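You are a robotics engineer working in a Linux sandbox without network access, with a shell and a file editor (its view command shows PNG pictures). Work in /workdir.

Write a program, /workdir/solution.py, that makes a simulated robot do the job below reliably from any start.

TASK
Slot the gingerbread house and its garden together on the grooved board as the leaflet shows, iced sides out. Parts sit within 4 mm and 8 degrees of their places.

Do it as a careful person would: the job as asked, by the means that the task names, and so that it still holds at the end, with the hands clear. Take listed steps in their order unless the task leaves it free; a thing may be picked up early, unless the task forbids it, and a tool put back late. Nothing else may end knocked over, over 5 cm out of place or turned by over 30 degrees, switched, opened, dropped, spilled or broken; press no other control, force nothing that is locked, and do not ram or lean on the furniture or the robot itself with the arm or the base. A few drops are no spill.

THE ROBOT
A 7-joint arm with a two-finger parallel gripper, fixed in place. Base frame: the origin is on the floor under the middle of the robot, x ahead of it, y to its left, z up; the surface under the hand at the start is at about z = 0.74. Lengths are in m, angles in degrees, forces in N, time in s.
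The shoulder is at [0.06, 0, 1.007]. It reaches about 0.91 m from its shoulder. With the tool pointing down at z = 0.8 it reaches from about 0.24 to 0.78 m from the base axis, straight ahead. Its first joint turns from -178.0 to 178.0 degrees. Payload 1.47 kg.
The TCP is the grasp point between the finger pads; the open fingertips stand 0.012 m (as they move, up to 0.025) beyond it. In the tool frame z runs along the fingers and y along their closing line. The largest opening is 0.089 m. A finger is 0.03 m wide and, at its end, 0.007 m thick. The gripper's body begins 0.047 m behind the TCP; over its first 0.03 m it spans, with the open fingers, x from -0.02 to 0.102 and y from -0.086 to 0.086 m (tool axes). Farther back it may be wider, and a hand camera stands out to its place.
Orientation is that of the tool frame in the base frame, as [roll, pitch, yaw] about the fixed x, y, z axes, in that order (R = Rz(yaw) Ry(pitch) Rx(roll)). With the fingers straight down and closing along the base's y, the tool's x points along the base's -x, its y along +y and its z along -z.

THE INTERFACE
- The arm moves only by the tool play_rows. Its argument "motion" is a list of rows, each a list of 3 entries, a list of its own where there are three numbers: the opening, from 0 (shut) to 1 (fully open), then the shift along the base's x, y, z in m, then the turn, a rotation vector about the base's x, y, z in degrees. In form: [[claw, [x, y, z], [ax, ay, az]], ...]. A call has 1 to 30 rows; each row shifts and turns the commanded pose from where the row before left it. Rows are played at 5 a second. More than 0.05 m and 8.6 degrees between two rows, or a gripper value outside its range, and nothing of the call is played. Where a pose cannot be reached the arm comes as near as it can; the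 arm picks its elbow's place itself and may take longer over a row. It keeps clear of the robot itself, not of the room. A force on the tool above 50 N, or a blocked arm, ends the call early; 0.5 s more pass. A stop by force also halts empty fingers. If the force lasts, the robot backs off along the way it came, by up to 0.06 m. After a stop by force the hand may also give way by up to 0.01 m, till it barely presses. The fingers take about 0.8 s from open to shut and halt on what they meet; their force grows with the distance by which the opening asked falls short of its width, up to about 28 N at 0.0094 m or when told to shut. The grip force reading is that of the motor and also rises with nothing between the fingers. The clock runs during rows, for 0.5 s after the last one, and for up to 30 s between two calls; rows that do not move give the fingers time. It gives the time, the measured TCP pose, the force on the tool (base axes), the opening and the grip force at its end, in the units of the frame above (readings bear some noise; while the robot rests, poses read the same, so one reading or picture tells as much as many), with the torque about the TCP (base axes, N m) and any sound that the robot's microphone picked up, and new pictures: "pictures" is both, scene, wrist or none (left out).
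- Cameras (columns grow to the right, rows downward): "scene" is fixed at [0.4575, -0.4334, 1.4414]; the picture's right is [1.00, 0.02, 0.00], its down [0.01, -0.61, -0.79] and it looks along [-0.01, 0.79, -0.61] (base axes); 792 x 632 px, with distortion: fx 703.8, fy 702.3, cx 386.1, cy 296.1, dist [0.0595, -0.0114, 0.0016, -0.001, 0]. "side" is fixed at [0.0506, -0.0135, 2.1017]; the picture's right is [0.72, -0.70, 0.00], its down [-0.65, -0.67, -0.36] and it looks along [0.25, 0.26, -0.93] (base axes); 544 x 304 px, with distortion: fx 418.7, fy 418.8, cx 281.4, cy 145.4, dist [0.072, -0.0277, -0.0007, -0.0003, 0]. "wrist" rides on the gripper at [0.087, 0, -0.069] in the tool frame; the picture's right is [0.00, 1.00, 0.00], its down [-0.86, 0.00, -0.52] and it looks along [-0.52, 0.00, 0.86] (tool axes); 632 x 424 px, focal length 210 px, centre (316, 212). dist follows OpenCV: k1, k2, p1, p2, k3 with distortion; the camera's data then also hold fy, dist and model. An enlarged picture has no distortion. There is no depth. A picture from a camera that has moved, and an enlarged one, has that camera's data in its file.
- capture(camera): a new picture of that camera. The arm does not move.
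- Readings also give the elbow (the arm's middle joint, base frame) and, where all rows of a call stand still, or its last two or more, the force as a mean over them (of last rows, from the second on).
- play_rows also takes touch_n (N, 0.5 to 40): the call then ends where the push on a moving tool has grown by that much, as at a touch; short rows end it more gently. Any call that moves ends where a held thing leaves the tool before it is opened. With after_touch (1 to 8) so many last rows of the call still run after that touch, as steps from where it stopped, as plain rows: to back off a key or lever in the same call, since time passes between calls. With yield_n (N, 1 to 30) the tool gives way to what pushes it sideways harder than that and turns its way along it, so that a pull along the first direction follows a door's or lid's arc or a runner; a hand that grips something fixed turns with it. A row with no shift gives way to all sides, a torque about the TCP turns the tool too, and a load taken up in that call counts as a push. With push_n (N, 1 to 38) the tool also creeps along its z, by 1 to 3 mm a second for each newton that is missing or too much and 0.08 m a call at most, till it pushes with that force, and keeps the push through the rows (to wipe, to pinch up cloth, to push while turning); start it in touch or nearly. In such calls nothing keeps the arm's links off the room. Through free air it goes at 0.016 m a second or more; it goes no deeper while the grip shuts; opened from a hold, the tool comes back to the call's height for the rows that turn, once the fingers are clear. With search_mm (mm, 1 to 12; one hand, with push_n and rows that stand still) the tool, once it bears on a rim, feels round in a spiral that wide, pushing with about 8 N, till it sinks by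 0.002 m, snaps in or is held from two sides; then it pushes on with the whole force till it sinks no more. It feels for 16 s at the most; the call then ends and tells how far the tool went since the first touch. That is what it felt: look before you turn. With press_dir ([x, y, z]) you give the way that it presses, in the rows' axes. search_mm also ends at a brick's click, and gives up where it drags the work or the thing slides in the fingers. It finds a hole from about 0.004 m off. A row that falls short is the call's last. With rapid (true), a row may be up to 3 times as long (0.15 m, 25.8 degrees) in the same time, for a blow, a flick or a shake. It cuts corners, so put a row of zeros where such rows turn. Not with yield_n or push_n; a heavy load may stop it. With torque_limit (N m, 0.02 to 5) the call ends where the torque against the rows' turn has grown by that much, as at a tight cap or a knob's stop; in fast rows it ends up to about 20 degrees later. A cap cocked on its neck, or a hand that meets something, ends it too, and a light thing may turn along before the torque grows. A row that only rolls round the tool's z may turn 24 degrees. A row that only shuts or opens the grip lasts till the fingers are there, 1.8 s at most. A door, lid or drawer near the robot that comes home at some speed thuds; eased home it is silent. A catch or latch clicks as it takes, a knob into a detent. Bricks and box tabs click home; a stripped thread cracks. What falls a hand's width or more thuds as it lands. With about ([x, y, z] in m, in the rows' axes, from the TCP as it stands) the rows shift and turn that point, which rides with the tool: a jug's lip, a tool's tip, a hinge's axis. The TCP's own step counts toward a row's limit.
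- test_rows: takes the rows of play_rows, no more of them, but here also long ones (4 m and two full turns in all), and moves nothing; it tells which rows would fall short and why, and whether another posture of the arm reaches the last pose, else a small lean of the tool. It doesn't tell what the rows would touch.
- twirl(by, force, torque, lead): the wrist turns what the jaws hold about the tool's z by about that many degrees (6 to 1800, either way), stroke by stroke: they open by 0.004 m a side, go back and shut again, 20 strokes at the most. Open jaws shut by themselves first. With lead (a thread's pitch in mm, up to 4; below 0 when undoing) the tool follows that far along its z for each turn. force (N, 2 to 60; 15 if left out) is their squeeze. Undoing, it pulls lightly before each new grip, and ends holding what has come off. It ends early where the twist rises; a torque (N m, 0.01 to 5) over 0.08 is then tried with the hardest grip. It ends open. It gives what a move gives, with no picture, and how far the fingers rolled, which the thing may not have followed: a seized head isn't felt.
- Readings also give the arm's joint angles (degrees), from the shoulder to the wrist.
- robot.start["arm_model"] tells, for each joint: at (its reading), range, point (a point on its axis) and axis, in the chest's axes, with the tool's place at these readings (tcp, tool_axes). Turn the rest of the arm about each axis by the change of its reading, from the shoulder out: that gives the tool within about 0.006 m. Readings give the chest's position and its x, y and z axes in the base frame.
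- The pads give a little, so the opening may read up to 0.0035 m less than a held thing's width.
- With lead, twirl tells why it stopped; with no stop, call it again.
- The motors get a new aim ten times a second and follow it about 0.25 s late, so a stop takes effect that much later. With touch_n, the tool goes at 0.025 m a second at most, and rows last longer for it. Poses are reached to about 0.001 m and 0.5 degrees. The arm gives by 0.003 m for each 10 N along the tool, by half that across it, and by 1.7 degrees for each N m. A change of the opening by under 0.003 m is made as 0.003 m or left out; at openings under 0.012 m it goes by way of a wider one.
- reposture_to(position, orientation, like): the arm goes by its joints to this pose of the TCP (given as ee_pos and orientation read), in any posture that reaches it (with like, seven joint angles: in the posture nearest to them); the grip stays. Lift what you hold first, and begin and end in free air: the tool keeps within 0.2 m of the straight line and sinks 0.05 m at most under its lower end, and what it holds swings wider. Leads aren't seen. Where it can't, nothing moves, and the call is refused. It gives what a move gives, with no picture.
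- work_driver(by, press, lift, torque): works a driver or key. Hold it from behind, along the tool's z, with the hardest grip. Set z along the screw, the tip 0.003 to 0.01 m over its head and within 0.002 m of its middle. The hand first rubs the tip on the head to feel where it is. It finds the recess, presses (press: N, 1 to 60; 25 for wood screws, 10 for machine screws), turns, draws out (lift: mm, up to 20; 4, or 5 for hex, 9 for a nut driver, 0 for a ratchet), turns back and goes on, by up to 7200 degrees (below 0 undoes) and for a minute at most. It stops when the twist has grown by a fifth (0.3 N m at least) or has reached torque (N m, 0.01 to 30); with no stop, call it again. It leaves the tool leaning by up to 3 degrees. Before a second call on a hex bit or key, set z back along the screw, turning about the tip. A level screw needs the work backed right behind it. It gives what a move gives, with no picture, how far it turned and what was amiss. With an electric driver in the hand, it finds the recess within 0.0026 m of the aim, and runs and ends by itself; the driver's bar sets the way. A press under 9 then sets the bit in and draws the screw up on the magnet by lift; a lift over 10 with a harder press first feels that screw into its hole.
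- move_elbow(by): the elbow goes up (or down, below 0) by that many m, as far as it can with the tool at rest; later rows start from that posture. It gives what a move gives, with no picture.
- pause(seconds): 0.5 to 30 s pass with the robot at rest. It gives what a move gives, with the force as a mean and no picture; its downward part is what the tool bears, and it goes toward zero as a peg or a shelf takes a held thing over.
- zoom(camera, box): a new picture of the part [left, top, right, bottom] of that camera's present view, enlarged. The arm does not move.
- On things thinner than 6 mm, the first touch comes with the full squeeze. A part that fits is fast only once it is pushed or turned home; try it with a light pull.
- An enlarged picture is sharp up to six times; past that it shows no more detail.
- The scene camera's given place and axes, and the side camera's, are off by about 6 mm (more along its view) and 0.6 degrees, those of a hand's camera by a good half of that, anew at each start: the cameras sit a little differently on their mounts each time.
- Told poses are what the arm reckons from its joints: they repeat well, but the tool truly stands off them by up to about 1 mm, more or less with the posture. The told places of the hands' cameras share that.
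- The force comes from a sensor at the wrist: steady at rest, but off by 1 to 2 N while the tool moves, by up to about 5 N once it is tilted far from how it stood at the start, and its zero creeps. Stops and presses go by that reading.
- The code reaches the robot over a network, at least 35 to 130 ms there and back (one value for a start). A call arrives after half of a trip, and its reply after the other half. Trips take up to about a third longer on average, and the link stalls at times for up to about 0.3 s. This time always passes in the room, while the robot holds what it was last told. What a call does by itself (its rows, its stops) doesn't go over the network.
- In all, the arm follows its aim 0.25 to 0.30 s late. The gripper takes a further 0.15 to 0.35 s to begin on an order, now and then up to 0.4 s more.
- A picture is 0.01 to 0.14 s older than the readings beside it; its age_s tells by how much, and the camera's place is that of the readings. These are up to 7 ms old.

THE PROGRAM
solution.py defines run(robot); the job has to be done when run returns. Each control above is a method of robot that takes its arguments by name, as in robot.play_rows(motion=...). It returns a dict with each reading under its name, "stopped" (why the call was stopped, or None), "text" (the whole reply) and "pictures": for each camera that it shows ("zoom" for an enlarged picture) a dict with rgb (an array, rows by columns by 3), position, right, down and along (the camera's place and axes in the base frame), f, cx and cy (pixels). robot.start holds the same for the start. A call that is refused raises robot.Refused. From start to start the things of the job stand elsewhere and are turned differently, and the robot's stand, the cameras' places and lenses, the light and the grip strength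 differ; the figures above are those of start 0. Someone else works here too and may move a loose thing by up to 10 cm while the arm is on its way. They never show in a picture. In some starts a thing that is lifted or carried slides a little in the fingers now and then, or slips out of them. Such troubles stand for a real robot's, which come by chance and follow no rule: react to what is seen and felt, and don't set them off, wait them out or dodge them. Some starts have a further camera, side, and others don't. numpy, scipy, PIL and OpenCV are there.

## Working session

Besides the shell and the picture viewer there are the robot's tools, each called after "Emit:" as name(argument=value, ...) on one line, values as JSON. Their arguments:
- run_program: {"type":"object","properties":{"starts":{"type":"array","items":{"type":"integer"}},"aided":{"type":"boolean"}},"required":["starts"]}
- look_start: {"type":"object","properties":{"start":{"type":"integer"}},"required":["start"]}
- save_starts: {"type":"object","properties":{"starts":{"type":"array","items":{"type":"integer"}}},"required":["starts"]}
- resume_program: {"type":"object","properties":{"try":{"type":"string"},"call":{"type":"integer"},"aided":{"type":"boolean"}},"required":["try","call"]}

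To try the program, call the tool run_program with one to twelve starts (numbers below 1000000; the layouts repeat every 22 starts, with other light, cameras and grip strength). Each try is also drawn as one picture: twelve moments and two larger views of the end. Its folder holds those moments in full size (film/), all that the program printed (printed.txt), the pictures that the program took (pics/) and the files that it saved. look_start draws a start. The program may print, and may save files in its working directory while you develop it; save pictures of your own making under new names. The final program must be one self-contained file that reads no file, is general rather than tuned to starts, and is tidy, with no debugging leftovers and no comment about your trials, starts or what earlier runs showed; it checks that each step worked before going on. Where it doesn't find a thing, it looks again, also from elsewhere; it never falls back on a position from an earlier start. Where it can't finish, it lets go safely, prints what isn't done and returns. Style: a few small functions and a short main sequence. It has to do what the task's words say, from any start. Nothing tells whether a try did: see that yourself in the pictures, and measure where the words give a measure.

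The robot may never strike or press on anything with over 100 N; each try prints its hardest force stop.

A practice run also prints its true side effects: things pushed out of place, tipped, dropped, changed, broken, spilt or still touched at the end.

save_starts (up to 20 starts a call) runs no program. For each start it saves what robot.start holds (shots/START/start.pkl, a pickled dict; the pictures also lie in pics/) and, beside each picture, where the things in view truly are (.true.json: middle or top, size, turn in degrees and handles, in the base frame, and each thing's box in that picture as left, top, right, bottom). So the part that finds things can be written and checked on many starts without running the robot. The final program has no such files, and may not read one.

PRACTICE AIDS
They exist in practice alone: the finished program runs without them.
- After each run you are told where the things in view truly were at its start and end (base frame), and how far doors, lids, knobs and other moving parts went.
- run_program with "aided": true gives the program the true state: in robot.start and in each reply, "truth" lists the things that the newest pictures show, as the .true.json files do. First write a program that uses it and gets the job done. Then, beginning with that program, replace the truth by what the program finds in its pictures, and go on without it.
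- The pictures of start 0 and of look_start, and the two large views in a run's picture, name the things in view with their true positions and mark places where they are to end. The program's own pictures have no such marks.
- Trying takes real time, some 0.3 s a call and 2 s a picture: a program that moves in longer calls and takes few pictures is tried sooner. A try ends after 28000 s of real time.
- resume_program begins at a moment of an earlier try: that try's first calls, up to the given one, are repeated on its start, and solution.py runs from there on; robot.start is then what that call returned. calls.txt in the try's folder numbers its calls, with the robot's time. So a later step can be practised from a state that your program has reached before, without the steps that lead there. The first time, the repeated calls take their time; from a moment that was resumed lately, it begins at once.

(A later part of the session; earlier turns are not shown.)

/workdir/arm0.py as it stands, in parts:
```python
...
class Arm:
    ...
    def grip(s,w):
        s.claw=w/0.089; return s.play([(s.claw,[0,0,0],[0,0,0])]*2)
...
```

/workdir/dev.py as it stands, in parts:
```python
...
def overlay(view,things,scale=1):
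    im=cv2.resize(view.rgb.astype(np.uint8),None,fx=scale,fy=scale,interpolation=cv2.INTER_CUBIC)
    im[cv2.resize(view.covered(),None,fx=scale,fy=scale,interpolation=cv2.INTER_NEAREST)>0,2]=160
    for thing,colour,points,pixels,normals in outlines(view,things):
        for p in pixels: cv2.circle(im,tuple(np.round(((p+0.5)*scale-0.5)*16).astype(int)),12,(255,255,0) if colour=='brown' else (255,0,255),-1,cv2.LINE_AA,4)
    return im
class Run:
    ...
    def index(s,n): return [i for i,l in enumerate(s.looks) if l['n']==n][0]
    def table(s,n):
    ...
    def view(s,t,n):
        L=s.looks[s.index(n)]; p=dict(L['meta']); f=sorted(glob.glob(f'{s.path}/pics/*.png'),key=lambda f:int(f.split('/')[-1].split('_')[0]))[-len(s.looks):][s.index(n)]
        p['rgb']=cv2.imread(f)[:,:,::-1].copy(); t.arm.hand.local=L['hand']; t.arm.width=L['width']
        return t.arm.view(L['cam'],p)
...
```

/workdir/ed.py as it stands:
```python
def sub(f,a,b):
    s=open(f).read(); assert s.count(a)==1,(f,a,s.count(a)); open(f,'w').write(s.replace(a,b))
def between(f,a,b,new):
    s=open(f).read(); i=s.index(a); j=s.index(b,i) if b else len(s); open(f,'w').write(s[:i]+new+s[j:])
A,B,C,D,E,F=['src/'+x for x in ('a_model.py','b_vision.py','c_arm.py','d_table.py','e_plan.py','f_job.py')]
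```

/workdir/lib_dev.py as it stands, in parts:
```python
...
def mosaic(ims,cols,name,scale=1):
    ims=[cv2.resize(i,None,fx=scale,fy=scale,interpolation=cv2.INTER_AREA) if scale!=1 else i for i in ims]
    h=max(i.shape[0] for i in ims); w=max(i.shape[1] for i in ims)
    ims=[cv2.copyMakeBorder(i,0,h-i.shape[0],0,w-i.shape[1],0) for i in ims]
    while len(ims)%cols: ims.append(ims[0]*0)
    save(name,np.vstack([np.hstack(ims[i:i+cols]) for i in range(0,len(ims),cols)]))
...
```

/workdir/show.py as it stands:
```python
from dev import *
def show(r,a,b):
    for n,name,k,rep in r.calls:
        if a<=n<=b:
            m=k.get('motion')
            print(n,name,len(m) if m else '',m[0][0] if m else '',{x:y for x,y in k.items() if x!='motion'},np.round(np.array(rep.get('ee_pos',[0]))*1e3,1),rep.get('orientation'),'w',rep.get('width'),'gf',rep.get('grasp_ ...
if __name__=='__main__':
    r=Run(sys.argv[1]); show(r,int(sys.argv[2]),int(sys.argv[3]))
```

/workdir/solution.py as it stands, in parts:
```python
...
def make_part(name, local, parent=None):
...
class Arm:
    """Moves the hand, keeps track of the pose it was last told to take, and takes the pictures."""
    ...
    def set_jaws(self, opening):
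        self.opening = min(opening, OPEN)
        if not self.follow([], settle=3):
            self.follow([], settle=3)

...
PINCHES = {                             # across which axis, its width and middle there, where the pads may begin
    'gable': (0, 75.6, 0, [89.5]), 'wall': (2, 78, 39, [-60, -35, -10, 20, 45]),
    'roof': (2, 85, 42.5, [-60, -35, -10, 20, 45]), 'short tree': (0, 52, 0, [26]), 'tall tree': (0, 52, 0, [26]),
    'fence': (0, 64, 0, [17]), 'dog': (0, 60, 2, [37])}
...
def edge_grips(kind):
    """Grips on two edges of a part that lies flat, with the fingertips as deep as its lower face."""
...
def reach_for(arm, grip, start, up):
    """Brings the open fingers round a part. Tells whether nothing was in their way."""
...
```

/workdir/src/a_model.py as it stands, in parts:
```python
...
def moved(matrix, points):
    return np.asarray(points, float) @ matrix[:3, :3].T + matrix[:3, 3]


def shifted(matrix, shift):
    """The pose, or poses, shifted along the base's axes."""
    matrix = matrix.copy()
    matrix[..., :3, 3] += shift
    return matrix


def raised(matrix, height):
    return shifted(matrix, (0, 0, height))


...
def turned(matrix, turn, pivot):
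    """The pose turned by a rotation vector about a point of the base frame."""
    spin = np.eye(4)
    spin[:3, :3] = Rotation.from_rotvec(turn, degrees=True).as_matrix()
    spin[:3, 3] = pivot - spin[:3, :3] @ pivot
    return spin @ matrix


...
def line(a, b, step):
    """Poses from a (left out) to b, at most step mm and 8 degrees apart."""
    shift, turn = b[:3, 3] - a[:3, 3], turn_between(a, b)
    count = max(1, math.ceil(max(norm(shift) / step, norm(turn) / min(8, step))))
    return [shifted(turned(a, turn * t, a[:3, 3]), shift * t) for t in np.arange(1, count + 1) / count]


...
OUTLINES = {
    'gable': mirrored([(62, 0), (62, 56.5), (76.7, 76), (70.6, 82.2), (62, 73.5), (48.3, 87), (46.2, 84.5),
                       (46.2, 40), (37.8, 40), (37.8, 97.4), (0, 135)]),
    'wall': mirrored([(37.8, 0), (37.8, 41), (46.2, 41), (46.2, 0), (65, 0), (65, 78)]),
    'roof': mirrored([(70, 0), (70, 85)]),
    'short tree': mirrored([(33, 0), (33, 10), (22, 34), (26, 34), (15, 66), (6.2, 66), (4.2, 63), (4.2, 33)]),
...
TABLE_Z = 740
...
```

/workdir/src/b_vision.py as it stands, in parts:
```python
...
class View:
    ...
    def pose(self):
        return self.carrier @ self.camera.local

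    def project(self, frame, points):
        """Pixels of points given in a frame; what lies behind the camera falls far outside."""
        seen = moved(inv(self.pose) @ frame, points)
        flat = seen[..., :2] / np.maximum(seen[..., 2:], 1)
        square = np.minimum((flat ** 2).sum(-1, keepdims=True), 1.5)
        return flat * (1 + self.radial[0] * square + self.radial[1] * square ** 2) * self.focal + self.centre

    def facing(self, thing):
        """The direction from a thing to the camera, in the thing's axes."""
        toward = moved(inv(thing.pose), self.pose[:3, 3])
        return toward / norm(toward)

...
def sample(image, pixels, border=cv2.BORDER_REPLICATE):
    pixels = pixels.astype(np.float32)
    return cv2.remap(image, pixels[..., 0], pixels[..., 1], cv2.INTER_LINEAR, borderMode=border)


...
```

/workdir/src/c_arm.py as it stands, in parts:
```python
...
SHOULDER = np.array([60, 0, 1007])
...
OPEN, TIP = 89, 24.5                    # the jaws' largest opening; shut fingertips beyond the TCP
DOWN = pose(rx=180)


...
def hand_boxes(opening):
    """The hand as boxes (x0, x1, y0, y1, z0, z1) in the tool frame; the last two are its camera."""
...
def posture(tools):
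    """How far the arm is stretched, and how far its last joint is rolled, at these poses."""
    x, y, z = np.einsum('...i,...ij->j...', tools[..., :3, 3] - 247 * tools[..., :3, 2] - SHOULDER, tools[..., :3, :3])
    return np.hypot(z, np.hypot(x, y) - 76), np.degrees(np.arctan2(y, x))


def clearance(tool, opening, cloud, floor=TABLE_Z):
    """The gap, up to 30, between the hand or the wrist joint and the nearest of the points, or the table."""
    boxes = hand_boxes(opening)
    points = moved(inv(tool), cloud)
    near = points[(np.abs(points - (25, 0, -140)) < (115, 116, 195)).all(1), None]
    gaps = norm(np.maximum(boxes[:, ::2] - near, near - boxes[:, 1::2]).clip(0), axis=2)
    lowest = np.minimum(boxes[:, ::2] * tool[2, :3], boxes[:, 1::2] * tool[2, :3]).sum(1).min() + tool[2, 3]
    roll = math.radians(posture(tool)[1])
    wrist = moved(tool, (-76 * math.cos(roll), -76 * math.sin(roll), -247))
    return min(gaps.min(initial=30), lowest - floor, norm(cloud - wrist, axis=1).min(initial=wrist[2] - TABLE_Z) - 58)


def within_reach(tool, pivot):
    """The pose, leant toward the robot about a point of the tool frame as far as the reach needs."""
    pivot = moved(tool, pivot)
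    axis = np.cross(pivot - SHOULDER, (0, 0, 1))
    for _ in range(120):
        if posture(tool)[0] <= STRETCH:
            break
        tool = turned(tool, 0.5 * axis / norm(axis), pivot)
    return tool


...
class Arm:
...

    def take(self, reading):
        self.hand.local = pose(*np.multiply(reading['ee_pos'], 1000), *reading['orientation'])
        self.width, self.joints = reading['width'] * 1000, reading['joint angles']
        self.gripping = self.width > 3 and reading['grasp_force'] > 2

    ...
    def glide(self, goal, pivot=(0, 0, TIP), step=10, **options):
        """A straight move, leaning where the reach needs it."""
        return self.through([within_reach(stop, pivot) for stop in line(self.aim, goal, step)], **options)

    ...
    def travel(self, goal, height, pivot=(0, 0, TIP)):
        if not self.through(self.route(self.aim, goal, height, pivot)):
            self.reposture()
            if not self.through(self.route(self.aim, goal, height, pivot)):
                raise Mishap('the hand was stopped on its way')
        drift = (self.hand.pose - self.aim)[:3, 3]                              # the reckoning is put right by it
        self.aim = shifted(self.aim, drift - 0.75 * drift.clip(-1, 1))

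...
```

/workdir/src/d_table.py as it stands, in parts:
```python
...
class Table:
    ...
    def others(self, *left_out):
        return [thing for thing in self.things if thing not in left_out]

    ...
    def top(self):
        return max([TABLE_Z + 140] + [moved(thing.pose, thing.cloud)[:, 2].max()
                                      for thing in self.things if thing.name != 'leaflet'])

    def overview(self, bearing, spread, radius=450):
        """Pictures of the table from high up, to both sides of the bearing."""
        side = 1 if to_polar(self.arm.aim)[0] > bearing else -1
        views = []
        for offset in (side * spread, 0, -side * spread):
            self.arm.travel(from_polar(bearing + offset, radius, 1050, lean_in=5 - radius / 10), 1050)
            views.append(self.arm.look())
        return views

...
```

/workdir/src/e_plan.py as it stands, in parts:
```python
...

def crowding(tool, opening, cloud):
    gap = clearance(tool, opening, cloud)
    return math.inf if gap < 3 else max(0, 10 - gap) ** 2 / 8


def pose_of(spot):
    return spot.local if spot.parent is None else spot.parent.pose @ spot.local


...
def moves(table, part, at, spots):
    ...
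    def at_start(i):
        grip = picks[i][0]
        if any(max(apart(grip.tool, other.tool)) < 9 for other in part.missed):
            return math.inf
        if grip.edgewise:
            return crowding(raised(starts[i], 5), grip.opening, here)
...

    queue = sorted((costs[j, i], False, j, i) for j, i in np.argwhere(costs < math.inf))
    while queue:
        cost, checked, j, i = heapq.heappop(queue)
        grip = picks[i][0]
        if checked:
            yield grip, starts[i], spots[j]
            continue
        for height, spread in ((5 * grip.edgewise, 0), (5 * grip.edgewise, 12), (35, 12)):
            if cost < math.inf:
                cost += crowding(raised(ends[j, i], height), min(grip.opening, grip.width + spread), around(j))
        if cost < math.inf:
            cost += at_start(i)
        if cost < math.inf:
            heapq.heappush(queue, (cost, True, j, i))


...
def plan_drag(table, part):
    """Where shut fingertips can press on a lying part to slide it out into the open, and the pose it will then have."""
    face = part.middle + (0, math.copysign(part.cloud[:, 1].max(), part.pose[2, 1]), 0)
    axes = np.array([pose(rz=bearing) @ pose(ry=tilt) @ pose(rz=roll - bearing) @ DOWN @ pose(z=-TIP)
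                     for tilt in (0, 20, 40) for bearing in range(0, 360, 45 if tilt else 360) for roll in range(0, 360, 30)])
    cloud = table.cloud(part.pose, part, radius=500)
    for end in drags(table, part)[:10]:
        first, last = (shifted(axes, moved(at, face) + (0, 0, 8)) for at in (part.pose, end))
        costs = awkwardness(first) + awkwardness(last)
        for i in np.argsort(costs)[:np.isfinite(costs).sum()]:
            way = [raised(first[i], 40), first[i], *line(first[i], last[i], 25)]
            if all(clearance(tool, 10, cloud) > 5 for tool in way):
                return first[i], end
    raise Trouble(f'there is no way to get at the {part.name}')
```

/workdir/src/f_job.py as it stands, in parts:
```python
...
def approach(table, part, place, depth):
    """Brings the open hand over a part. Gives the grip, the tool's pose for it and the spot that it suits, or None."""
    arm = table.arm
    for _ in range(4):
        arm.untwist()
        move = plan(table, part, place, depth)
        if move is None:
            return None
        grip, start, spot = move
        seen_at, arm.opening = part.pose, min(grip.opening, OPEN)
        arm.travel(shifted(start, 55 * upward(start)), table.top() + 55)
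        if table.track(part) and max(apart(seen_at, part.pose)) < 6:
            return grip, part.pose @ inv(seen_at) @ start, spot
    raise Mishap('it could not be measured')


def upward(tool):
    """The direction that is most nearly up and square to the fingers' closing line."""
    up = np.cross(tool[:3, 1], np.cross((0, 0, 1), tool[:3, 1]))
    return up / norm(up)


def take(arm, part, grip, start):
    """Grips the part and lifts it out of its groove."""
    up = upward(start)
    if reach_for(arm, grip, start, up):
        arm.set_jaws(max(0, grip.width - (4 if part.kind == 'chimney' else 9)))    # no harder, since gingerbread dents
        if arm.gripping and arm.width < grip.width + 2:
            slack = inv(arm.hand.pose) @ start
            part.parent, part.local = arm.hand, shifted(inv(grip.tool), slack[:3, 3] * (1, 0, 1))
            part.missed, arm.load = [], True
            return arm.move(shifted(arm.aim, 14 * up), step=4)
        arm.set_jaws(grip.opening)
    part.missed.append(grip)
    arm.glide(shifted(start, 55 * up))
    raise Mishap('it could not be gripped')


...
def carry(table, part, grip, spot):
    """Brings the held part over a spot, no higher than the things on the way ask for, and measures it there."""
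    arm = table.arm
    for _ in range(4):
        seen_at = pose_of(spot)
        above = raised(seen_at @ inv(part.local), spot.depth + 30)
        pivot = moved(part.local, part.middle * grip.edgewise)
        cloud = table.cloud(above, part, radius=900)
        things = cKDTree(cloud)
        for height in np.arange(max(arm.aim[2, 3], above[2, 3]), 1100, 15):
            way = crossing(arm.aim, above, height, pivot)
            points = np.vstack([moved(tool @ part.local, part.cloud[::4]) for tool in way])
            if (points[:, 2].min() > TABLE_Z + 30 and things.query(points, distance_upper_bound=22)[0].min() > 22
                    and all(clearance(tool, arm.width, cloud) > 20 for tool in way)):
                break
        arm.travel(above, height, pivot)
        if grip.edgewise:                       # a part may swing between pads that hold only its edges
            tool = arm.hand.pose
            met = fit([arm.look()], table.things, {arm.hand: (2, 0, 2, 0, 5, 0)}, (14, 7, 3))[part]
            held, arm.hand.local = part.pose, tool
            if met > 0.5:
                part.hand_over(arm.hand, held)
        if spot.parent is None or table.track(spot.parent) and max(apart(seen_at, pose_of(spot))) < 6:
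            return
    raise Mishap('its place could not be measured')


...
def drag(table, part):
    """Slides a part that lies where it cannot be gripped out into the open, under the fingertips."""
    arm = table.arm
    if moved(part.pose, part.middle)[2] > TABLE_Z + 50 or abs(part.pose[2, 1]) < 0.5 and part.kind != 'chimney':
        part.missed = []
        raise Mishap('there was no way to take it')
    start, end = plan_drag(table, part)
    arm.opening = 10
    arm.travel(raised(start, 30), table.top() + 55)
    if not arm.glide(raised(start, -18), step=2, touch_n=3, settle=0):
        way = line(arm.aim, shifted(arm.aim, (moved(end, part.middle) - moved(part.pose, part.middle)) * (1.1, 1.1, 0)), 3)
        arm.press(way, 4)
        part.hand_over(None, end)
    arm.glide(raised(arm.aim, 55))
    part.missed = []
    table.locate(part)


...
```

```bash
cd /workdir && cat > t_v.py <<'EOF'
from dev import *
r=Run('033_start24'); t,part=r.table(239)
t0,_=r.table(236)
c=[c for c in r.calls if c[0]==238][0]; T=t0.arm.hand.pose
cloud=t.cloud(part.pose,part)
for row in c[2]['motion']:
    T=shifted(turned(T,np.array(row[2]),T[:3,3]),np.array(row[1])*1e3)
    print(T[:3,3].round(),np.round(row[2]),'%.0f'%clearance(T,64,cloud),np.round(posture(T)),[ (x.name,round(clearance(T,64,moved(x.pose,x.cloud)))) for x in t.others(part) if clearance(T,64,moved(x.pose,x.cloud))<25])
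ims=[overlay(r.view(t0,230),t0.things),overlay(r.view(t,239),t.things)]
mosaic(ims,2,'v')
EOF
python3 t_v.py; ls runs/033_start24 runs/033_start24/film
```

```text
[ 368.  119. 1022.] [0. 0. 0.] 30 [341.  -0.] []
[ 378.  123. 1022.] [ 3.  0. -7.] 30 [345.  -7.] []
[ 389.  127. 1022.] [ 3.  1. -7.] 30 [349. -14.] []
[ 399.  130. 1022.] [ 3.  1. -7.] 30 [354. -21.] []
[ 410.  134. 1022.] [ 3.  1. -7.] 30 [359. -28.] []
[ 420.  138. 1022.] [ 3.  2. -7.] 30 [364. -35.] []
[ 431.  142. 1022.] [ 3.  2. -7.] 30 [369. -41.] []
[ 441.  146. 1022.] [ 3.  2. -7.] 30 [373. -48.] []
[ 452.  150. 1022.] [ 3.  3. -7.] 30 [379. -55.] []
[ 462.  154. 1022.] [ 3.  3. -6.] 30 [384. -62.] []
[ 473.  158. 1022.] [ 3.  3. -6.] 30 [389. -69.] []
[ 483.  162. 1022.] [ 3.  4. -6.] 30 [394. -76.] []
[ 494.  166. 1022.] [ 3.  4. -6.] 30 [400. -82.] []
[ 504.  170. 1022.] [ 3.  4. -6.] 30 [405. -89.] []
[ 515.  174. 1022.] [ 3.  4. -6.] 30 [410. -96.] []
[515. 174. 996.] [-0.  0.  0.] 30 [399. -94.] []
[515. 174. 969.] [-0.  0.  0.] 30 [388. -92.] []
[515. 174. 942.] [-0.  0.  0.] 30 [379. -90.] []
[515. 174. 916.] [-0.  0.  0.] 11 [372. -88.] [('roof', 19), ('roof', 11)]
[515. 174. 889.] [-0.  0.  0.] 0 [367. -86.] [('roof', 10), ('roof', 0), ('door gable', 22)]
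[515. 174. 862.] [-0.  0.  0.] 5 [363. -84.] [('wall', 24), ('roof', 5), ('door gable', 22)]
[515. 174. 835.] [-0.  0.  0.] 6 [361. -82.] [('wall', 15), ('roof', 6), ('door gable', 23)]
[515. 174. 835.] [-0.  0.  0.] 6 [361. -82.] [('wall', 15), ('roof', 6), ('door gable', 23)]
[515. 174. 835.] [-0.  0.  0.] 6 [361. -82.] [('wall', 15), ('roof', 6), ('door gable', 23)]
runs/033_start24:
calls.txt
dev.log
film
film.png
looks.pkl
pics
printed.txt
solution.py

runs/033_start24/film:
00_0s.png
01_19s.png
02_55s.png
03_80s.png
04_113s.png
05_150s.png
06_206s.png
07_259s.png
08_325s.png
09_407s.png
10_514s.png
11_636s.png
```

View /workdir/pics/v.png

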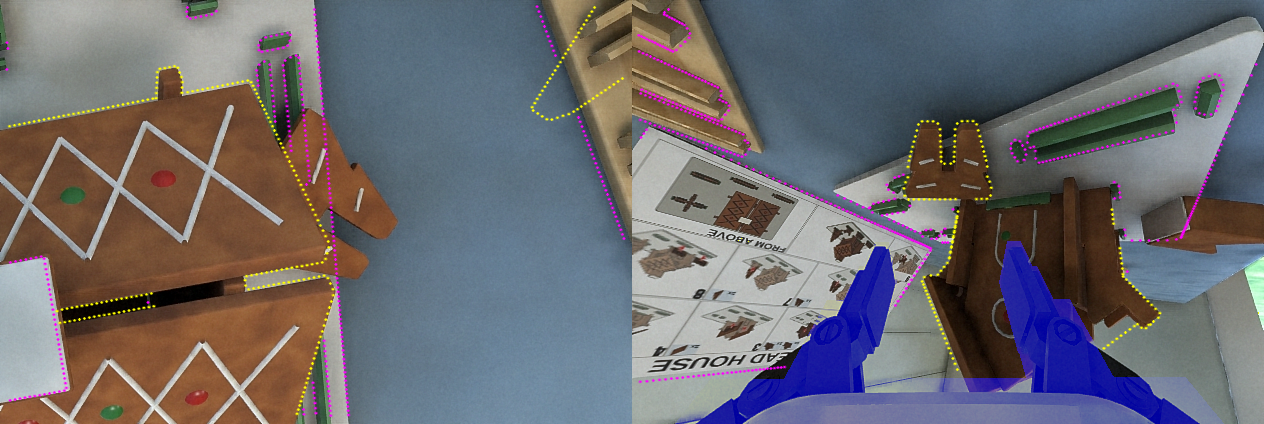

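```bash
cd /workdir && cat > /tmp/e4.py <<'EOF'
import sys; sys.path.insert(0,'/workdir')
from ed import *
between(C,'def clearance(','def within_reach(','''def hang(tool, opening):
    """How far the hand's lowest point lies under the TCP."""
    boxes = hand_boxes(opening)
    return -np.minimum(boxes[:, ::2] * tool[2, :3], boxes[:, 1::2] * tool[2, :3]).sum(1).min()


def clearance(tool, opening, cloud, floor=TABLE_Z):
    """The gap, up to 30, between the hand or the wrist joint and the nearest of the points, or the table."""
    boxes = hand_boxes(opening)
    points = moved(inv(tool), cloud)
    near = points[(np.abs(points - (25, 0, -140)) < (115, 116, 195)).all(1), None]
    gaps = norm(np.maximum(boxes[:, ::2] - near, near - boxes[:, 1::2]).clip(0), axis=2)
    roll = math.radians(posture(tool)[1])
    wrist = moved(tool, (-76 * math.cos(roll), -76 * math.sin(roll), -247))
    wrist_gap = norm(cloud - wrist, axis=1).min(initial=wrist[2] - TABLE_Z) - 58
    return min(gaps.min(initial=30), tool[2, 3] - hang(tool, opening) - floor, wrist_gap)


def upward(tool):
    """The direction that is most nearly up and square to the fingers' closing line."""
    up = np.cross(tool[:3, 1], np.cross(UP, tool[:3, 1]))
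    return up / norm(up)


def way_up(tool, up=UP):
    """A pose, and those on the way out from it: first in this direction, then straight up."""
    return [shifted(tool, min(step, HOVER) * up + max(step - HOVER, 0) * UP) for step in range(0, 170, 12)]


''')
sub(C,"DOWN = pose(rx=180)\n","HOVER = 55                              # how far over a grip the hand looks at a part\nDOWN, UP = pose(rx=180), np.array([0, 0, 1])\n")
sub(C,"np.cross(pivot - SHOULDER, (0, 0, 1))","np.cross(pivot - SHOULDER, UP)")
between(F,'def upward(tool):','def take(','')
sub(F,"arm.travel(shifted(start, 55 * upward(start)), table.top() + 55)","table.go_to(shifted(start, HOVER * upward(start)))")
sub(F,"arm.glide(shifted(start, 55 * up))","arm.glide(shifted(start, HOVER * up))")
sub(F,"arm.travel(raised(start, 30), table.top() + 55)","table.go_to(raised(start, 30))")
sub(D,"    def overview(self,",'''    def go_to(self, goal):
        """Brings the empty hand to a pose, over the top of everything."""
        self.arm.travel(goal, self.top() + 30 + max(hang(tool, self.arm.opening) for tool in (self.arm.aim, goal)))

    def overview(self,''')
between(E,'def crowding(','def pose_of(','''def crowding(tools, opening, cloud):
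    """The cost of how narrowly the hand passes things at these poses."""
    gap = 10
    for tool in tools:
        gap = min(gap, clearance(tool, opening, cloud))
        if gap < 3:
            return math.inf
    return (10 - gap) ** 2 / 8


''')
sub(E,"""        if grip.edgewise:
            return crowding(raised(starts[i], 5), grip.opening, here)
        return crowding(raised(starts[i], 2), grip.opening, with_part) + crowding(starts[i], grip.width, here) / 4
""","""        if grip.edgewise:
            return crowding(way_up(raised(starts[i], 5), upward(starts[i])), grip.opening, here)
        cost = crowding(way_up(raised(starts[i], 2), upward(starts[i])), grip.opening, with_part)
        return cost + (cost < math.inf and crowding(way_up(starts[i]), grip.width, here) / 4)
""")
sub(E,"""        for height, spread in ((5 * grip.edgewise, 0), (5 * grip.edgewise, 12), (35, 12)):
            if cost < math.inf:
                cost += crowding(raised(ends[j, i], height), min(grip.opening, grip.width + spread), around(j))
        if cost < math.inf:
            cost += at_start(i)
        if cost < math.inf:
""","""        way = way_up(raised(ends[j, i], 5 * grip.edgewise))
        cost += crowding(way[:1], grip.width, around(j))
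        if cost < math.inf:
            cost += at_start(i)
        if cost < math.inf:
            cost += crowding(way, min(grip.opening, grip.width + 12), around(j))
        if cost < math.inf:
""")
sub(E,"way = [raised(first[i], 40), first[i], *line(first[i], last[i], 25)]","way = [*way_up(first[i]), *line(first[i], last[i], 25), *way_up(last[i])]")
EOF
python3 /tmp/e4.py; cat t_plan.py; python3 lg.py 033_start29 033_start32 | cut -c1-520
```

```text
from dev import *
def table_at(s,k):
    """the table of start s with the first k steps done; gives table, part, step"""
    things,corners,walls=pickle.load(open(f'/tmp/table{s}.pkl','rb'))
    arm,V,tr=survey_data(s); arm.can_go=lambda *a:True
    t=Table(arm); t.corners,t.walls=corners,walls
    t.things=[t.board]+make_rack(*RACKS[0])+make_rack(*RACKS[1])+[make_leaflet(),make_part('chimney',pose())]
    for x,(n,l) in zip(t.things,things): assert n==x.name; x.local=l
    spare=sorted(t.things,key=lambda x:to_polar(x.pose)[1])
    for i,(name,place,depth) in enumerate(STEPS):
        part=next(x for x in spare if x.name==name); spare.remove(part)
        if i==k: return t,part,STEPS[i]
        part.parent,part.local=t.board,place
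def tilt(T): return round(math.degrees(math.acos(-T[2,2].clip(-1,1))))
def chain(t,part,step):
    out=[]
    for _ in range(6):
        m=plan(t,part,*step[1:])
        if m is None:
            try: st,end=plan_drag(t,part)
            except Trouble: return out+['FAIL']
            out.append('drag%d/%d'%(tilt(st),norm((end-part.pose)[:2,3]))); part.hand_over(None,end); continue
        grip,start,spot=m
        P=pose_of(spot); final=spot.parent is t.board and norm((spot.local-step[1])[:3,3])<12 and (part.kind=='roof' and spot.depth==10 or any(apart(spot.local,step[1]@a)[1]<4.5 for a in alike(part)))
        kind='home' if final else 'bed' if spot.parent is None else spot.parent.name[0]+('up' if abs(P[2,2])>.9 else 'side')
        out.append('%s%d>%s%d'%('E' if grip.edgewise else 'F',tilt(start),kind,tilt(P@grip.tool)))
        if final: return out
        part.hand_over(spot.parent,left_at(part,spot))
        if spot.parent is not None:
            z=P[:3,1]; ax=np.cross(z,(0,0,1)); part.hand_over(spot.parent,turned(P,ax/norm(ax)*-math.degrees(math.asin(z[2])),moved(P,part.middle)*(1,1,0)+(0,0,755)))
    return out+['LOOP']
if __name__=='__main__':
  if sys.argv[1]=='plain':
    for s in map(int,sys.argv[2:]):
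        t0=time.time(); print(s,*[chain(*table_at(s,k))[0].replace('home','') for k in range(12)],'%.0fs'%(time.time()-t0),flush=True)
  else:
    rng=np.random.default_rng(int(sys.argv[1]))
    for i in range(int(sys.argv[2])):
        s=rng.integers(11); k=i%12; t,part,step=table_at(s,k); t0=time.time()
        a=part.pose[:2,3]; b=(t.board.pose@step[1])[:2,3]
        tree=cKDTree(t.cloud(t.board.pose,part,radius=900))
        for _ in range(200):
            xy=a+(b-a)*rng.random()+rng.normal(size=2)*50
            L=pose(rx=rng.choice((90,-90)),rz=rng.uniform(0,360))@pose(*-part.middle)
            if len(sys.argv)>3:
                o=np.array(OUTLINES[part.kind],np.float32); h=cv2.convexHull(o)[:,0]; com=inside(o,2).mean(0); ok=[]
                for p,q in zip(h,np.roll(h,-1,0)):
                    d=(q-p)/norm(q-p)
                    if 3<(com-p)@d<norm(q-p)-3:
                        nn=np.array([d[1],-d[0]]); nn*=np.sign(nn@(com-p)); ok.append(math.degrees(math.atan2(-nn[0],nn[1])))
                ang=rng.choice(ok); L=pose(rz=rng.uniform(0,360))@pose(ry=ang)@pose(*-part.middle)
            for z in (740,750,759,760):
                P=shifted(L,(*xy,z-moved(L,part.cloud)[:,2].min())); w=moved(P,part.cloud)
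                c=t.cloud(P,part,radius=120); c=c[c[:,2]>z+.5]
                if not len(c) or cKDTree(c[:,:2]).query(w[:,:2])[0].min()>5: break
            else: continue
            break
        part.hand_over(None,P)
        print(s,part.name,z,round(ang) if len(sys.argv)>3 else '',*chain(t,part,step),'%.0fs'%(time.time()-t0),flush=True)
033_start29 8 parts
== chimney #154 
  plan F10 > board 10 depth 10 | held #162 w 34.3/36 | LET FALL at [449 127 958] | 
  id #190 chimney True 0.98 [636 397 764] [635 397 740] normal [-0.95 0.32 0.00] [-0 -0.6 0.3] yaw -0 tilt 0 | review #190 7 
  plan F10 > board 10 depth 10 | held #196 w 22.8/24 | no touch #201 [-0.2 -0.7 -1.8 -0 0.2 -0.0] | in place True
== short tree #211 
  plan F20 > board 20 depth 12 | held #218 w 6.0/7 | LET FALL at [537 199 967] | 
  id #238 short tree True 0.91 [599 214 774] [572 198 784] normal [0.52 -0.86 0.00] [0.2 0.1 0.8] yaw 180 tilt 108 | review #238 7 
  plan F2 > None 30 depth 0 | held #244 w 6.0/7 | no touch #249 [-0.9 -0.6 0.7 -0.1 -0.4 -0.4] | m #259 0.27 [14.9 -0.5 -5.8] yaw -178 tilt 90 | 
  id #275 short tree True 0.92 [466 -349 746] [475 -317 744] normal [0.00 0.00 -1.00] [-0.4 0.5 0.2] yaw -0 tilt 90 | review #275 2 | in place False [-504.7 -303.2 -39.5 -57 -85.8 85.9] 
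  plan E0 > None 0 depth 0 | reach #281 True [-0.3 0.3 -1.0] | held #283 w 46.8/52 | no touch #289 [-0 2.8 -0.5 0.3 0 0.1] | in place False [-519 -293.8 -39.5 -83.4 40.3 -40.4] 
  plan E25 > board 65 depth 12 | reach #305 True [-0.6 1.1 -0.2] | 
  id #325 short tree True 0.90 [375 -326 744] [374 -359 744] normal [0.00 -0.00 1.00] [-0.2 -0.5 -0.8] yaw 180 tilt 90 | review #325 1 
  plan E25 > board 65 depth 12 | reach #331 True [-0.6 0.3 -1.0] |  ! 332 LEFT [] | 
  id #352 short tree True 0.91 [376 -328 744] [375 -362 744] normal [-0.00 -0.00 1.00] [-0.4 -0.5 -0.4] yaw 180 tilt 90 | review #352 1 
  plan E35 > board 55 depth 12 | reach #358 True [-0.3 1 -0.2] |  ! 360 LEFT [] | 
  id #377 short tree True 0.89 [376 -331 745] [376 -364 744] normal [0.00 -0.00 1.00] [0.3 -0.5 -0.2] yaw 179 tilt 90 | review #377 1 
  plan E25 > board 65 depth 12 | reach #383 True [-0.1 0.5 -0.7] | 
  id #402 short tree True 0.90 [376 -332 745] [376 -365 744] normal [-0.00 0.00 1.00] [-0.4 -0.5 -0.4] yaw -180 tilt 90 | review #402 1 
  plan E25 > board 65 depth 12 | reach #408 True [-0.1 0.4 -0.7] | 
  id #428 short tree True 0.95 [377 -333 744] [377 -366 744] normal [-0.00 -0.00 1.00] [-0 -0.5 -0.0] yaw -180 tilt 90 | review #428 1 
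  plan E35 > board 55 depth 12 | reach #434 True [-0.2 -0 -0.5] | m #461 0.01 [80.8 232.6 87.6] yaw 43 tilt 47 | m #469 0.01 [-155.3 75 207.3] yaw -116 tilt 43
   plain offsets 2(0.90) 2(0.79) 1(0.97) 2(0.90) 2(0.99) 1(0.89)
033_start32 8 parts
== wall #101 
  plan F0 > board 0 depth 100 | held #107 w 6.1/7 | m #109 0.48 [1.4 -0.5 -11.6] yaw 0 tilt 0 | touch #113 [0.2 -0.2 49.5 -0 0.3 -0.0] | touch #116 [-2.2 0 10.6 -0 0.2 -0.0] | pressed [-1.5 0.2 10.6 -0 0.2 -0.0] | in place True
== roof #151 
  plan F0 > board 14 depth 10 | held #157 w 6.1/7 | m #159 0.38 [0.4 0.4 -0.1] yaw 0 tilt 14 | m #159 0.38 [0.4 0.4 -0.1] yaw 0 tilt 14 | recognise board True [483.2 418.6 750.2] | m #161 0.42 [0.4 0.1 0.1] yaw 0 tilt 14 | m #161 0.42 [0.4 0.1 0.1] yaw 0 tilt 14 | recognise board True [483 418.8 750.2] | m #163 0.40 [0.4 0.1 0.2] yaw 0 tilt 14 | m #163 0.40 [0.4 0.1 0.2] yaw 0 tilt 14 | recognise board True [483.1 418.8 750.2] | m #165 0.40 [0.2 0.1 0.3] yaw -0 tilt 14 | m #165 0.40 [0.2 0.1 0.3] yaw -0 tilt 14 | r
  id #184 roof True 0.96 [496 443 855] [478 467 885] normal [-0.42 0.57 -0.71] [0.1 0.1 0.1] yaw 180 tilt 45 | review #184 5
== chimney #184 
  plan F10 > board 10 depth 10 | held #190 w 34.4/36 |  ! 192 None ['heard: thud'] | LET FALL at [457 527 958] | 
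  id #210 chimney True 0.98 [346 573 756] [348 591 752] normal [-0.00 0.00 1.00] [0.2 -0 0.2] yaw -0 tilt 90 | review #210 6 | no plan | drag tilt 20 [50 87 0] | 
  id #231 chimney True 0.98 [397 664 753] [398 685 752] normal [0.00 0.00 1.00] [0.1 -0 0.1] yaw -0 tilt 90 | in place False [-203.2 26.9 -150.6 83.8 38.7 38.7] 
  plan F40 > board 50 depth 10 | held #237 w 34.4/36 | no touch #242 [0.3 -0.4 -1 -0.1 -0.2 0.1] | in place True
== short tree #252 
  plan F20 > board 20 depth 12 | held #258 w 6.1/7 |  ! 260 None ['heard: thud'] | LET FALL at [592 236 922] | 
  id #278 short tree True 0.92 [638 125 776] [613 134 778] normal [-0.22 -0.74 0.63] [-0.6 0.1 -0.1] yaw -179 tilt 104 | review #278 2 | m #286 0.51 [-0.7 -0.5 0.4] yaw -0 tilt 10 | 
  id #302 tall tree True 0.84 [646 150 798] [642 142 749] normal [0.39 0.90 -0.18] [-0.5 -0.9 -0.6] yaw -1 tilt 10 | no plan | drag tilt 0 [95 -30 -34] | 
  id #323 short tree True 0.92 [644 117 771] [616 133 776] normal [-0.19 -0.73 0.66] [-0.3 0.8 -0.0] yaw -179 tilt 103 | in place False [239.9 -94.7 -15.6 110.8 75.7 103.7] | no plan | drag tilt 20 [-103 64 -32] | 
  id #346 short tree True 0.90 [620 139 770] [591 151 766] normal [0.19 0.40 -0.90] [0.2 -0.4 -0.3] yaw 0 tilt 87 | in place False [209.7 -100.8 -16.5 -66.1 59.5 -25.2] | no plan
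   plain offsets 1(0.77) 1(0.95) 2(0.97) 2(0.94)
```

```bash
cd /workdir && (python3 show.py 033_start29 281 283; python3 show.py 033_start29 304 307; python3 show.py 033_start29 330 333;  python3 show.py 033_start29 357 361; python3 show.py 033_start29 433 438; python3 show.py 033_start22 403 406 ) | sed 's/ \[[^]]*\]$//' | cut -c1-200; grep -h -A3 "plan E" runs/0[23]*/dev.log | grep -v measure | tr '\n' ' ' | sed 's/plan E/\nE/g' | cut -c1-150 | tail -40
```

```text
281 play_rows 3 0.72 {} [ 464.  -357.2  763.3] [179.7, 0.2, 74.3] w 0.0643 gf 0.1 F [-0.9, 1.9, 0.0] None
282 play_rows 3 0.48 {} [ 464.3 -357.7  763.8] [179.5, 0.3, 74.3] w 0.0468 gf 12.8 F [-1.3, 2.5, 2.4] None
283 play_rows 6 0.48 {} [ 464.3 -357.4  777.4] [179.5, 0.4, 74.3] w 0.0468 gf 13.4 F [-0.9, 1.8, -0.4] None
304 play_rows 20 0.72 {'touch_n': 3} [ 449.9 -351.9  764.4] [-180.0, 24.9, 89.8] w 0.0641 gf 0.0 F [-1.2, 2.2, 0.7] stopped in row 20: the force on the tool changed b
305 play_rows 3 0.72 {} [ 450.5 -351.4  767.2] [179.7, 25.3, 89.7] w 0.0641 gf 0.1 F [-1.4, 2.6, -0.3] None
306 play_rows 3 0.48 {} [ 450.4 -351.4  767.7] [179.8, 25.4, 89.7] w 0.0432 gf 0.4 F [-1.6, 2.0, 1.9] None
307 play_rows 3 0.72 {} [ 450.3 -351.1  767.4] [179.8, 25.4, 89.7] w 0.0641 gf 0.1 F [-1.3, 2.4, -0.2] None
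330 play_rows 20 0.72 {'touch_n': 3} [ 375.4 -324.3  764.7] [179.6, 25.1, 88.8] w 0.0641 gf 0.2 F [-1.3, 2.6, 0.2] stopped in row 19: the force on the tool changed b
331 play_rows 3 0.72 {} [ 375.3 -323.4  768. ] [179.4, 25.5, 88.7] w 0.0641 gf 0.1 F [-1.3, 2.2, -0.2] None
332 play_rows 3 0.48 {} [ 375.9 -323.2  769.2] [179.6, 25.5, 88.7] w 0.042 gf 6.5 F [-1.1, 2.7, 0.6] stopped in row 3: the held thing left the tool; th
333 play_rows 3 0.48 {} [ 375.6 -323.1  769.2] [179.6, 25.5, 88.7] w 0.0427 gf 0.5 F [-2.0, 2.6, -0.4] None
357 play_rows 20 0.72 {'touch_n': 3} [ 376.3 -327.   765.1] [180.0, 34.8, 89.1] w 0.0641 gf 0.1 F [-1.4, 1.9, 0.2] stopped in row 18: the force on the tool changed b
358 play_rows 3 0.72 {} [ 376.8 -325.5  767.4] [180.0, 34.8, 89.1] w 0.0641 gf 0.0 F [-1.5, 2.1, 0.1] None
359 play_rows 3 0.48 {} [ 377.2 -325.8  768.3] [179.9, 34.9, 89.0] w 0.0449 gf 3.5 F [-1.6, 1.5, 2.5] None
360 play_rows 6 0.48 {} [ 376.7 -325.1  777.5] [179.9, 34.9, 89.1] w 0.0413 gf 0.0 F [-1.6, 1.9, -0.2] stopped in row 3: the held thing left the tool; th
361 play_rows 8 0.48 {} [ 376.3 -325.   837.1] [179.9, 34.9, 89.1] w 0.0413 gf 0.1 F [-1.8, 2.4, 0.0] None
433 play_rows 20 0.72 {'touch_n': 3} [ 377.1 -331.3  765.3] [-179.7, 34.4, 90.2] w 0.0641 gf 0.0 F [-2.0, 2.7, 0.6] stopped in row 20: the force on the tool changed b
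434 play_rows 3 0.72 {} [ 377.  -330.   767.8] [-179.7, 34.5, 90.2] w 0.0641 gf 0.0 F [-1.9, 2.7, -0.1] None
435 play_rows 3 0.48 {} [ 377.5 -329.8  769.1] [180.0, 34.6, 90.0] w 0.0439 gf 4.5 F [-1.5, 1.8, 2.7] None
436 play_rows 6 0.48 {} [ 377.2 -330.1  781.8] [-179.8, 34.5, 90.1] w 0.0427 gf 1.6 F [-1.8, 2.7, -0.4] None
437 play_rows 8 0.48 {} [ 376.5 -329.4  841.9] [-179.8, 34.5, 90.1] w 0.0427 gf 1.7 F [-1.7, 2.6, -0.4] None
438 play_rows 28 0.34 {} [ 362.3 -176.2 1015.3] [-180.0, -10.1, -30.5] w 0.0401 gf 23.7 F [-1.2, 2.2, -0.7] None
403 play_rows 20 0.72 {'touch_n': 3} [ 46.2 609.1 766.9] [179.8, 19.9, -179.4] w 0.0636 gf 0.0 F [1.7, -0.7, 0.8] stopped in row 17: the force on the tool changed b
404 play_rows 3 0.72 {} [ 44.9 608.9 769.9] [179.9, 19.9, -179.4] w 0.0636 gf 0.0 F [1.7, 0.0, -0.2] None
405 play_rows 3 0.48 {} [ 44.9 609.  770.1] [179.8, 19.9, -179.4] w 0.0473 gf 12.5 F [1.5, -0.1, -0.1] None
406 play_rows 6 0.48 {} [ 45.6 609.1 784.1] [179.8, 19.9, -179.4] w 0.0473 gf 12.4 F [1.4, 0.0, -0.6] None
  
E43 > board 50 depth 12   reach n=65 True [1.9 -0.1 -0.6]   identify n=85 window gable True 0.52 [530 196 744] [598 199 745] normal [-0.03 0.08 1.00] 
E19 > board 65 depth 12   reach n=111 False [2.1 -1.4 -4.5]   identify n=129 window gable True 0.45 [513 192 740] [580 195 739] normal [0.02 0.03 1.00
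E29 > board 60 depth 12   reach n=135 False [3.1 -1.3 -2.7]   identify n=153 window gable True 0.49 [513 193 741] [581 196 739] normal [0.02 0.03 1.00
E19 > board 65 depth 12   reach n=160 False [-1.0 0.9 -3.1]   identify n=178 window gable True 0.49 [513 193 741] [581 195 739] normal [0.02 0.03 1.00
E29 > board 60 depth 12   reach n=204 False [1.2 0.7 -4.6]   identify n=222 window gable True 0.49 [502 179 741] [569 189 738] normal [0.03 0.01 1.00]
E38 > board 50 depth 12   reach n=228 True [0.8 1.4 -2.8]   identify n=248 window gable False 0.43 [505 181 740] [569 189 738] normal [0.03 0.01 1.00]
E45 > board 40 depth 12   reach n=318 False [2.1 1.5 -3.2]   identify n=336 window gable False 0.42 [504 181 739] [572 190 736] normal [0.07 0.07 1.00
E36 > board 55 depth 12   identify n=413 window gable False 0.41 [504 181 739] [569 192 746] normal [-0.01 -0.05 1.00] true-est [3.0 -1.8 -1.1] yaw -1
E44 > board 45 depth 12   reach n=65 True [-1.1 0.2 1.3]   held n=67 w 71.7/75.6 --   
E2 > None 0 depth 0   reach n=231 True [0.2 0.5 -0.2]   held n=233 w 80.3/85.0 --   
E35 > rack 50 depth 12   reach n=256 True [-1.5 -0.2 -1.4]   held n=258 w 80.3/85.0 --   
E8 > None 20 depth 0   reach n=48 True [-0.5 -0.1 0.7]   held n=50 w 71.0/75.6 --   
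E30 > board 60 depth 12   reach n=73 True [-0.3 -1.0 -1.2]   held n=75 w 71.0/75.6 --   
E44 > board 45 depth 12   reach n=48 True [1.5 0.5 0.4]   held n=50 w 71.2/75.6 --   
E20 > rack 60 depth 12   reach n=234 True [-0.1 -0.3 2.7]   held n=236 w 79.6/85.0 --   
E35 > rack 50 depth 12   reach n=240 True [1.3 0.3 1.2]   held n=242 w 80.1/85.0 --   
E6 > None 5 depth 0   reach n=300 False [0.6 0.4 -6.4]   identify n=318 tall tree True 0.82 [462 147 744] [504 121 743] normal [-0.03 -0.02 -1.00] tru
E19 > rack 65 depth 12   reach n=324 False [-2.3 0.1 -4.5]   identify n=342 tall tree True 0.80 [462 147 745] [504 121 743] normal [0.03 0.02 1.00] tr
E19 > rack 65 depth 12   reach n=348 False [-1.6 0.6 -4.2]   identify n=366 tall tree True 0.77 [462 147 744] [504 120 744] normal [-0.03 -0.03 -1.00]
E45 > rack 40 depth 12   reach n=372 True [2.6 -0.5 -2.3]   held n=374 w 47.3/52.0 --   
E34 > rack 50 depth 12   reach n=409 True [-1.8 -0.2 1.8]   held n=411 w 47.3/52.0 --   
E32 > None 30 depth 0   reach n=379 True [0.6 0.2 1.5]   held n=381 w 47.6/52.0 --   
E20 > rack 65 depth 12   reach n=404 True [-0.7 -0.4 -3.3]   held n=406 w 47.3/52.0 --   
E38 > board 60 depth 12    ! 238 None ['heard: thud, thud'] t 520.2   reach n=242 True [-1.2 0.1 -0.8] --   
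E37 > rack 40 depth 12   reach n=184 True [-1.7 0.7 1.0]   held n=186 w 80.1/85.0 --   
E45 > board 40 depth 12   reach n=471 True [0.5 -0.3 -1.0]   held n=473 w 60.0/64.0 --   
E0 > None 0 depth 0   reach n=281 True [-0.3 0.3 -1.0]   held n=283 w 46.8/52.0 --   
E25 > board 65 depth 12   reach n=305 True [-0.6 1.1 -0.2]   identify n=325 short tree True 0.90 [375 -326 744] [374 -359 744] normal [0.00 -0.00 1.00
E25 > board 65 depth 12   reach n=331 True [-0.6 0.3 -1.0] --   
E35 > board 55 depth 12   reach n=358 True [-0.3 1.0 -0.2] --   
E25 > board 65 depth 12   reach n=383 True [-0.1 0.5 -0.7]   identify n=402 short tree True 0.90 [376 -332 745] [376 -365 744] normal [-0.00 0.00 1.00
E25 > board 65 depth 12   reach n=408 True [-0.1 0.4 -0.7]   identify n=428 short tree True 0.95 [377 -333 744] [377 -366 744] normal [-0.00 -0.00 1.0
E35 > board 55 depth 12   reach n=434 True [-0.2 -0.0 -0.5] 
```

```bash
cd /workdir && cat > t_v.py <<'EOF'
from dev import *
def rect(v,part,side):
    g=np.stack(np.meshgrid(np.arange(-40,40,.125),0,np.arange(102,-4,-.125)),-1)[0].transpose(1,0,2)+(0,side*3.5,0)
    im=sample(v.rgb,v.project(part.pose,g)).clip(0,255).astype(np.uint8).copy()
    o=np.array(OUTLINES[part.kind]); cv2.polylines(im,[np.int32(np.c_[(o[:,0]+40)*8,(102-o[:,1])*8])],True,(255,255,0),1)
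    return im
ims=[]
for name,n in (('033_start29',428),('033_start22',398)):
    r=Run(name); i=r.index(n); t,part=r.table(r.looks[i+1]['n'])
    V=[r.view(t,L['n']) for L in r.looks[i-3:i+1]]
    v=max(V,key=lambda v:abs(v.facing(part)[1])); ims.append(rect(v,part,np.sign(v.facing(part)[1]))); print(v.facing(part))
mosaic(ims,2,'v')
EOF
python3 t_v.py
```

```text
[-0.11601787  0.99275357 -0.03130823]
[-0.14212083 -0.98113466 -0.13105897]
```

View /workdir/pics/v.png

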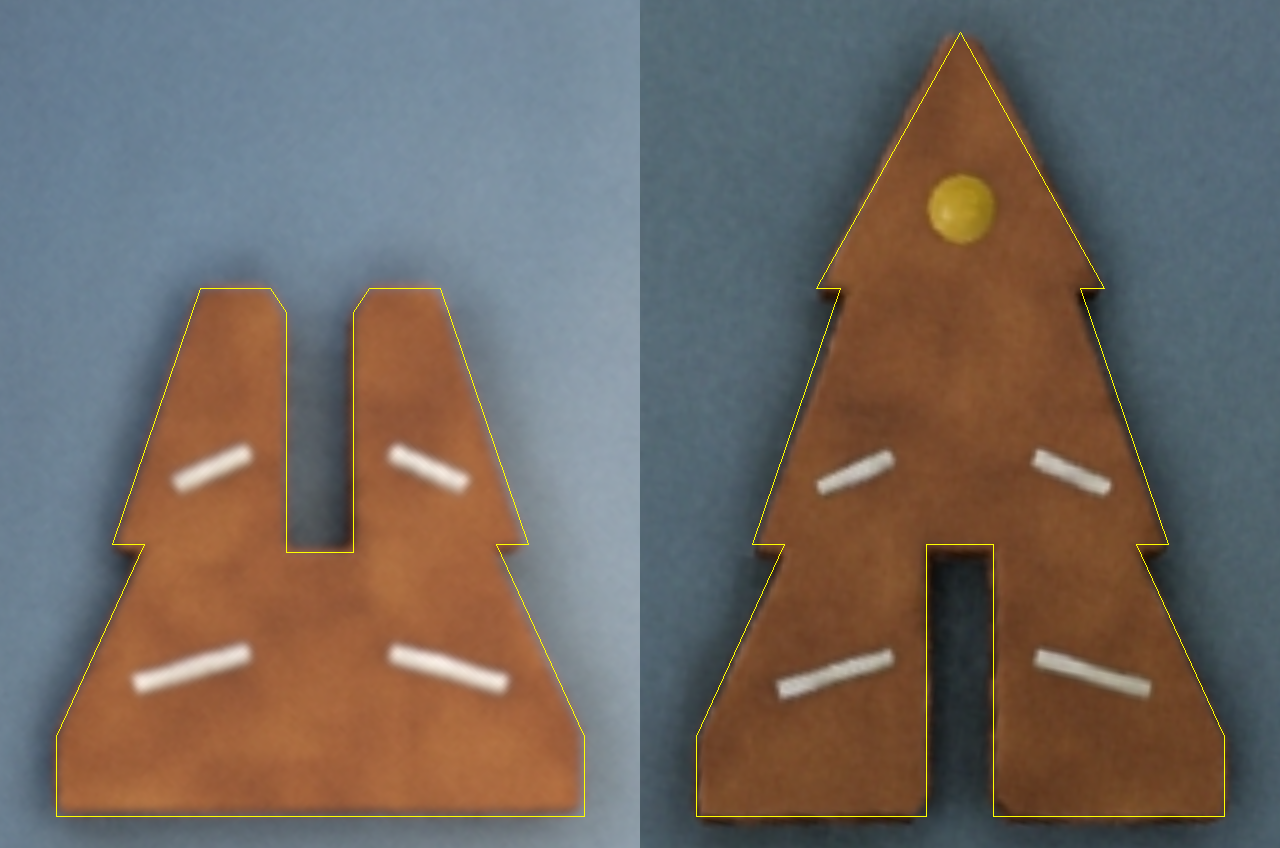

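```bash
cd /workdir && cat > t_v.py <<'EOF'
from dev import *
r=Run('033_start29'); i=r.index(402); t,part=r.table(r.looks[i+1]['n']); print(repr(part.pose.round(4).tolist()))
open('/tmp/pose.txt','w').write(repr(part.pose.round(4).tolist()))
EOF
python3 t_v.py; cat src/*.py > solution.py; cat >> solution.py <<EOF

def run(robot):
    robot.start['pictures']={c:robot.capture(camera=c)['pictures'][c] for c in ('wrist','scene')}
    robot.start.update({k:v for k,v in robot.pause(seconds=0.5).items() if k!='pictures'})
    arm=Arm(robot); P=np.array($(cat /tmp/pose.txt)); part=make_part('short tree',P)
    for pitch,place in ((0,31),(45,26),(55,28),(40,26),(35,23),(30,23),(25,21),(35,26)):
        PINCHES['short tree']=(0,52,0,[place])
        G=[g for g in edge_grips('short tree')]; G+=[g._replace(tool=g.tool@pose(rz=180)) for g in G]
        G=[g for g in G if (P@g.tool)[2,2]<0 and abs(g.tool[2,2]+math.sin(math.radians(pitch)))<0.02]
        g=min(G,key=lambda g:-(P@g.tool)[2,0]); start=P@g.tool
        arm.opening=64; arm.travel(raised(start,40),830)
        T=[t for t in robot.capture(camera='wrist')['truth'] if 'short tree' in t['name']]
        if T: d=np.array(T[0]['centre'])*1e3-moved(P,part.middle); d[2]=0; start=shifted(start,d)
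        ok=reach_for(arm,g,start,upward(start)); out=[]
        for w in (49,46,43):
            arm.set_jaws(w); r=robot.pause(seconds=0.5); out.append((round(arm.width,1),r['grasp_force'],r['wrist_force'][2]))
        print(pitch,place,ok,T and (T[0]['centre'],T[0]['yaw']),out,(inv(start)@arm.hand.pose)[:3,3].round(1))
        arm.set_jaws(64); arm.glide(raised(start,40))
EOF
```

```text
[[-1.0, -0.0, 0.0029, 375.5484], [0.0029, 0.0, 1.0, -364.6189], [0.0, 1.0, -0.0, 743.5], [0.0, 0.0, 0.0, 1.0]]
```

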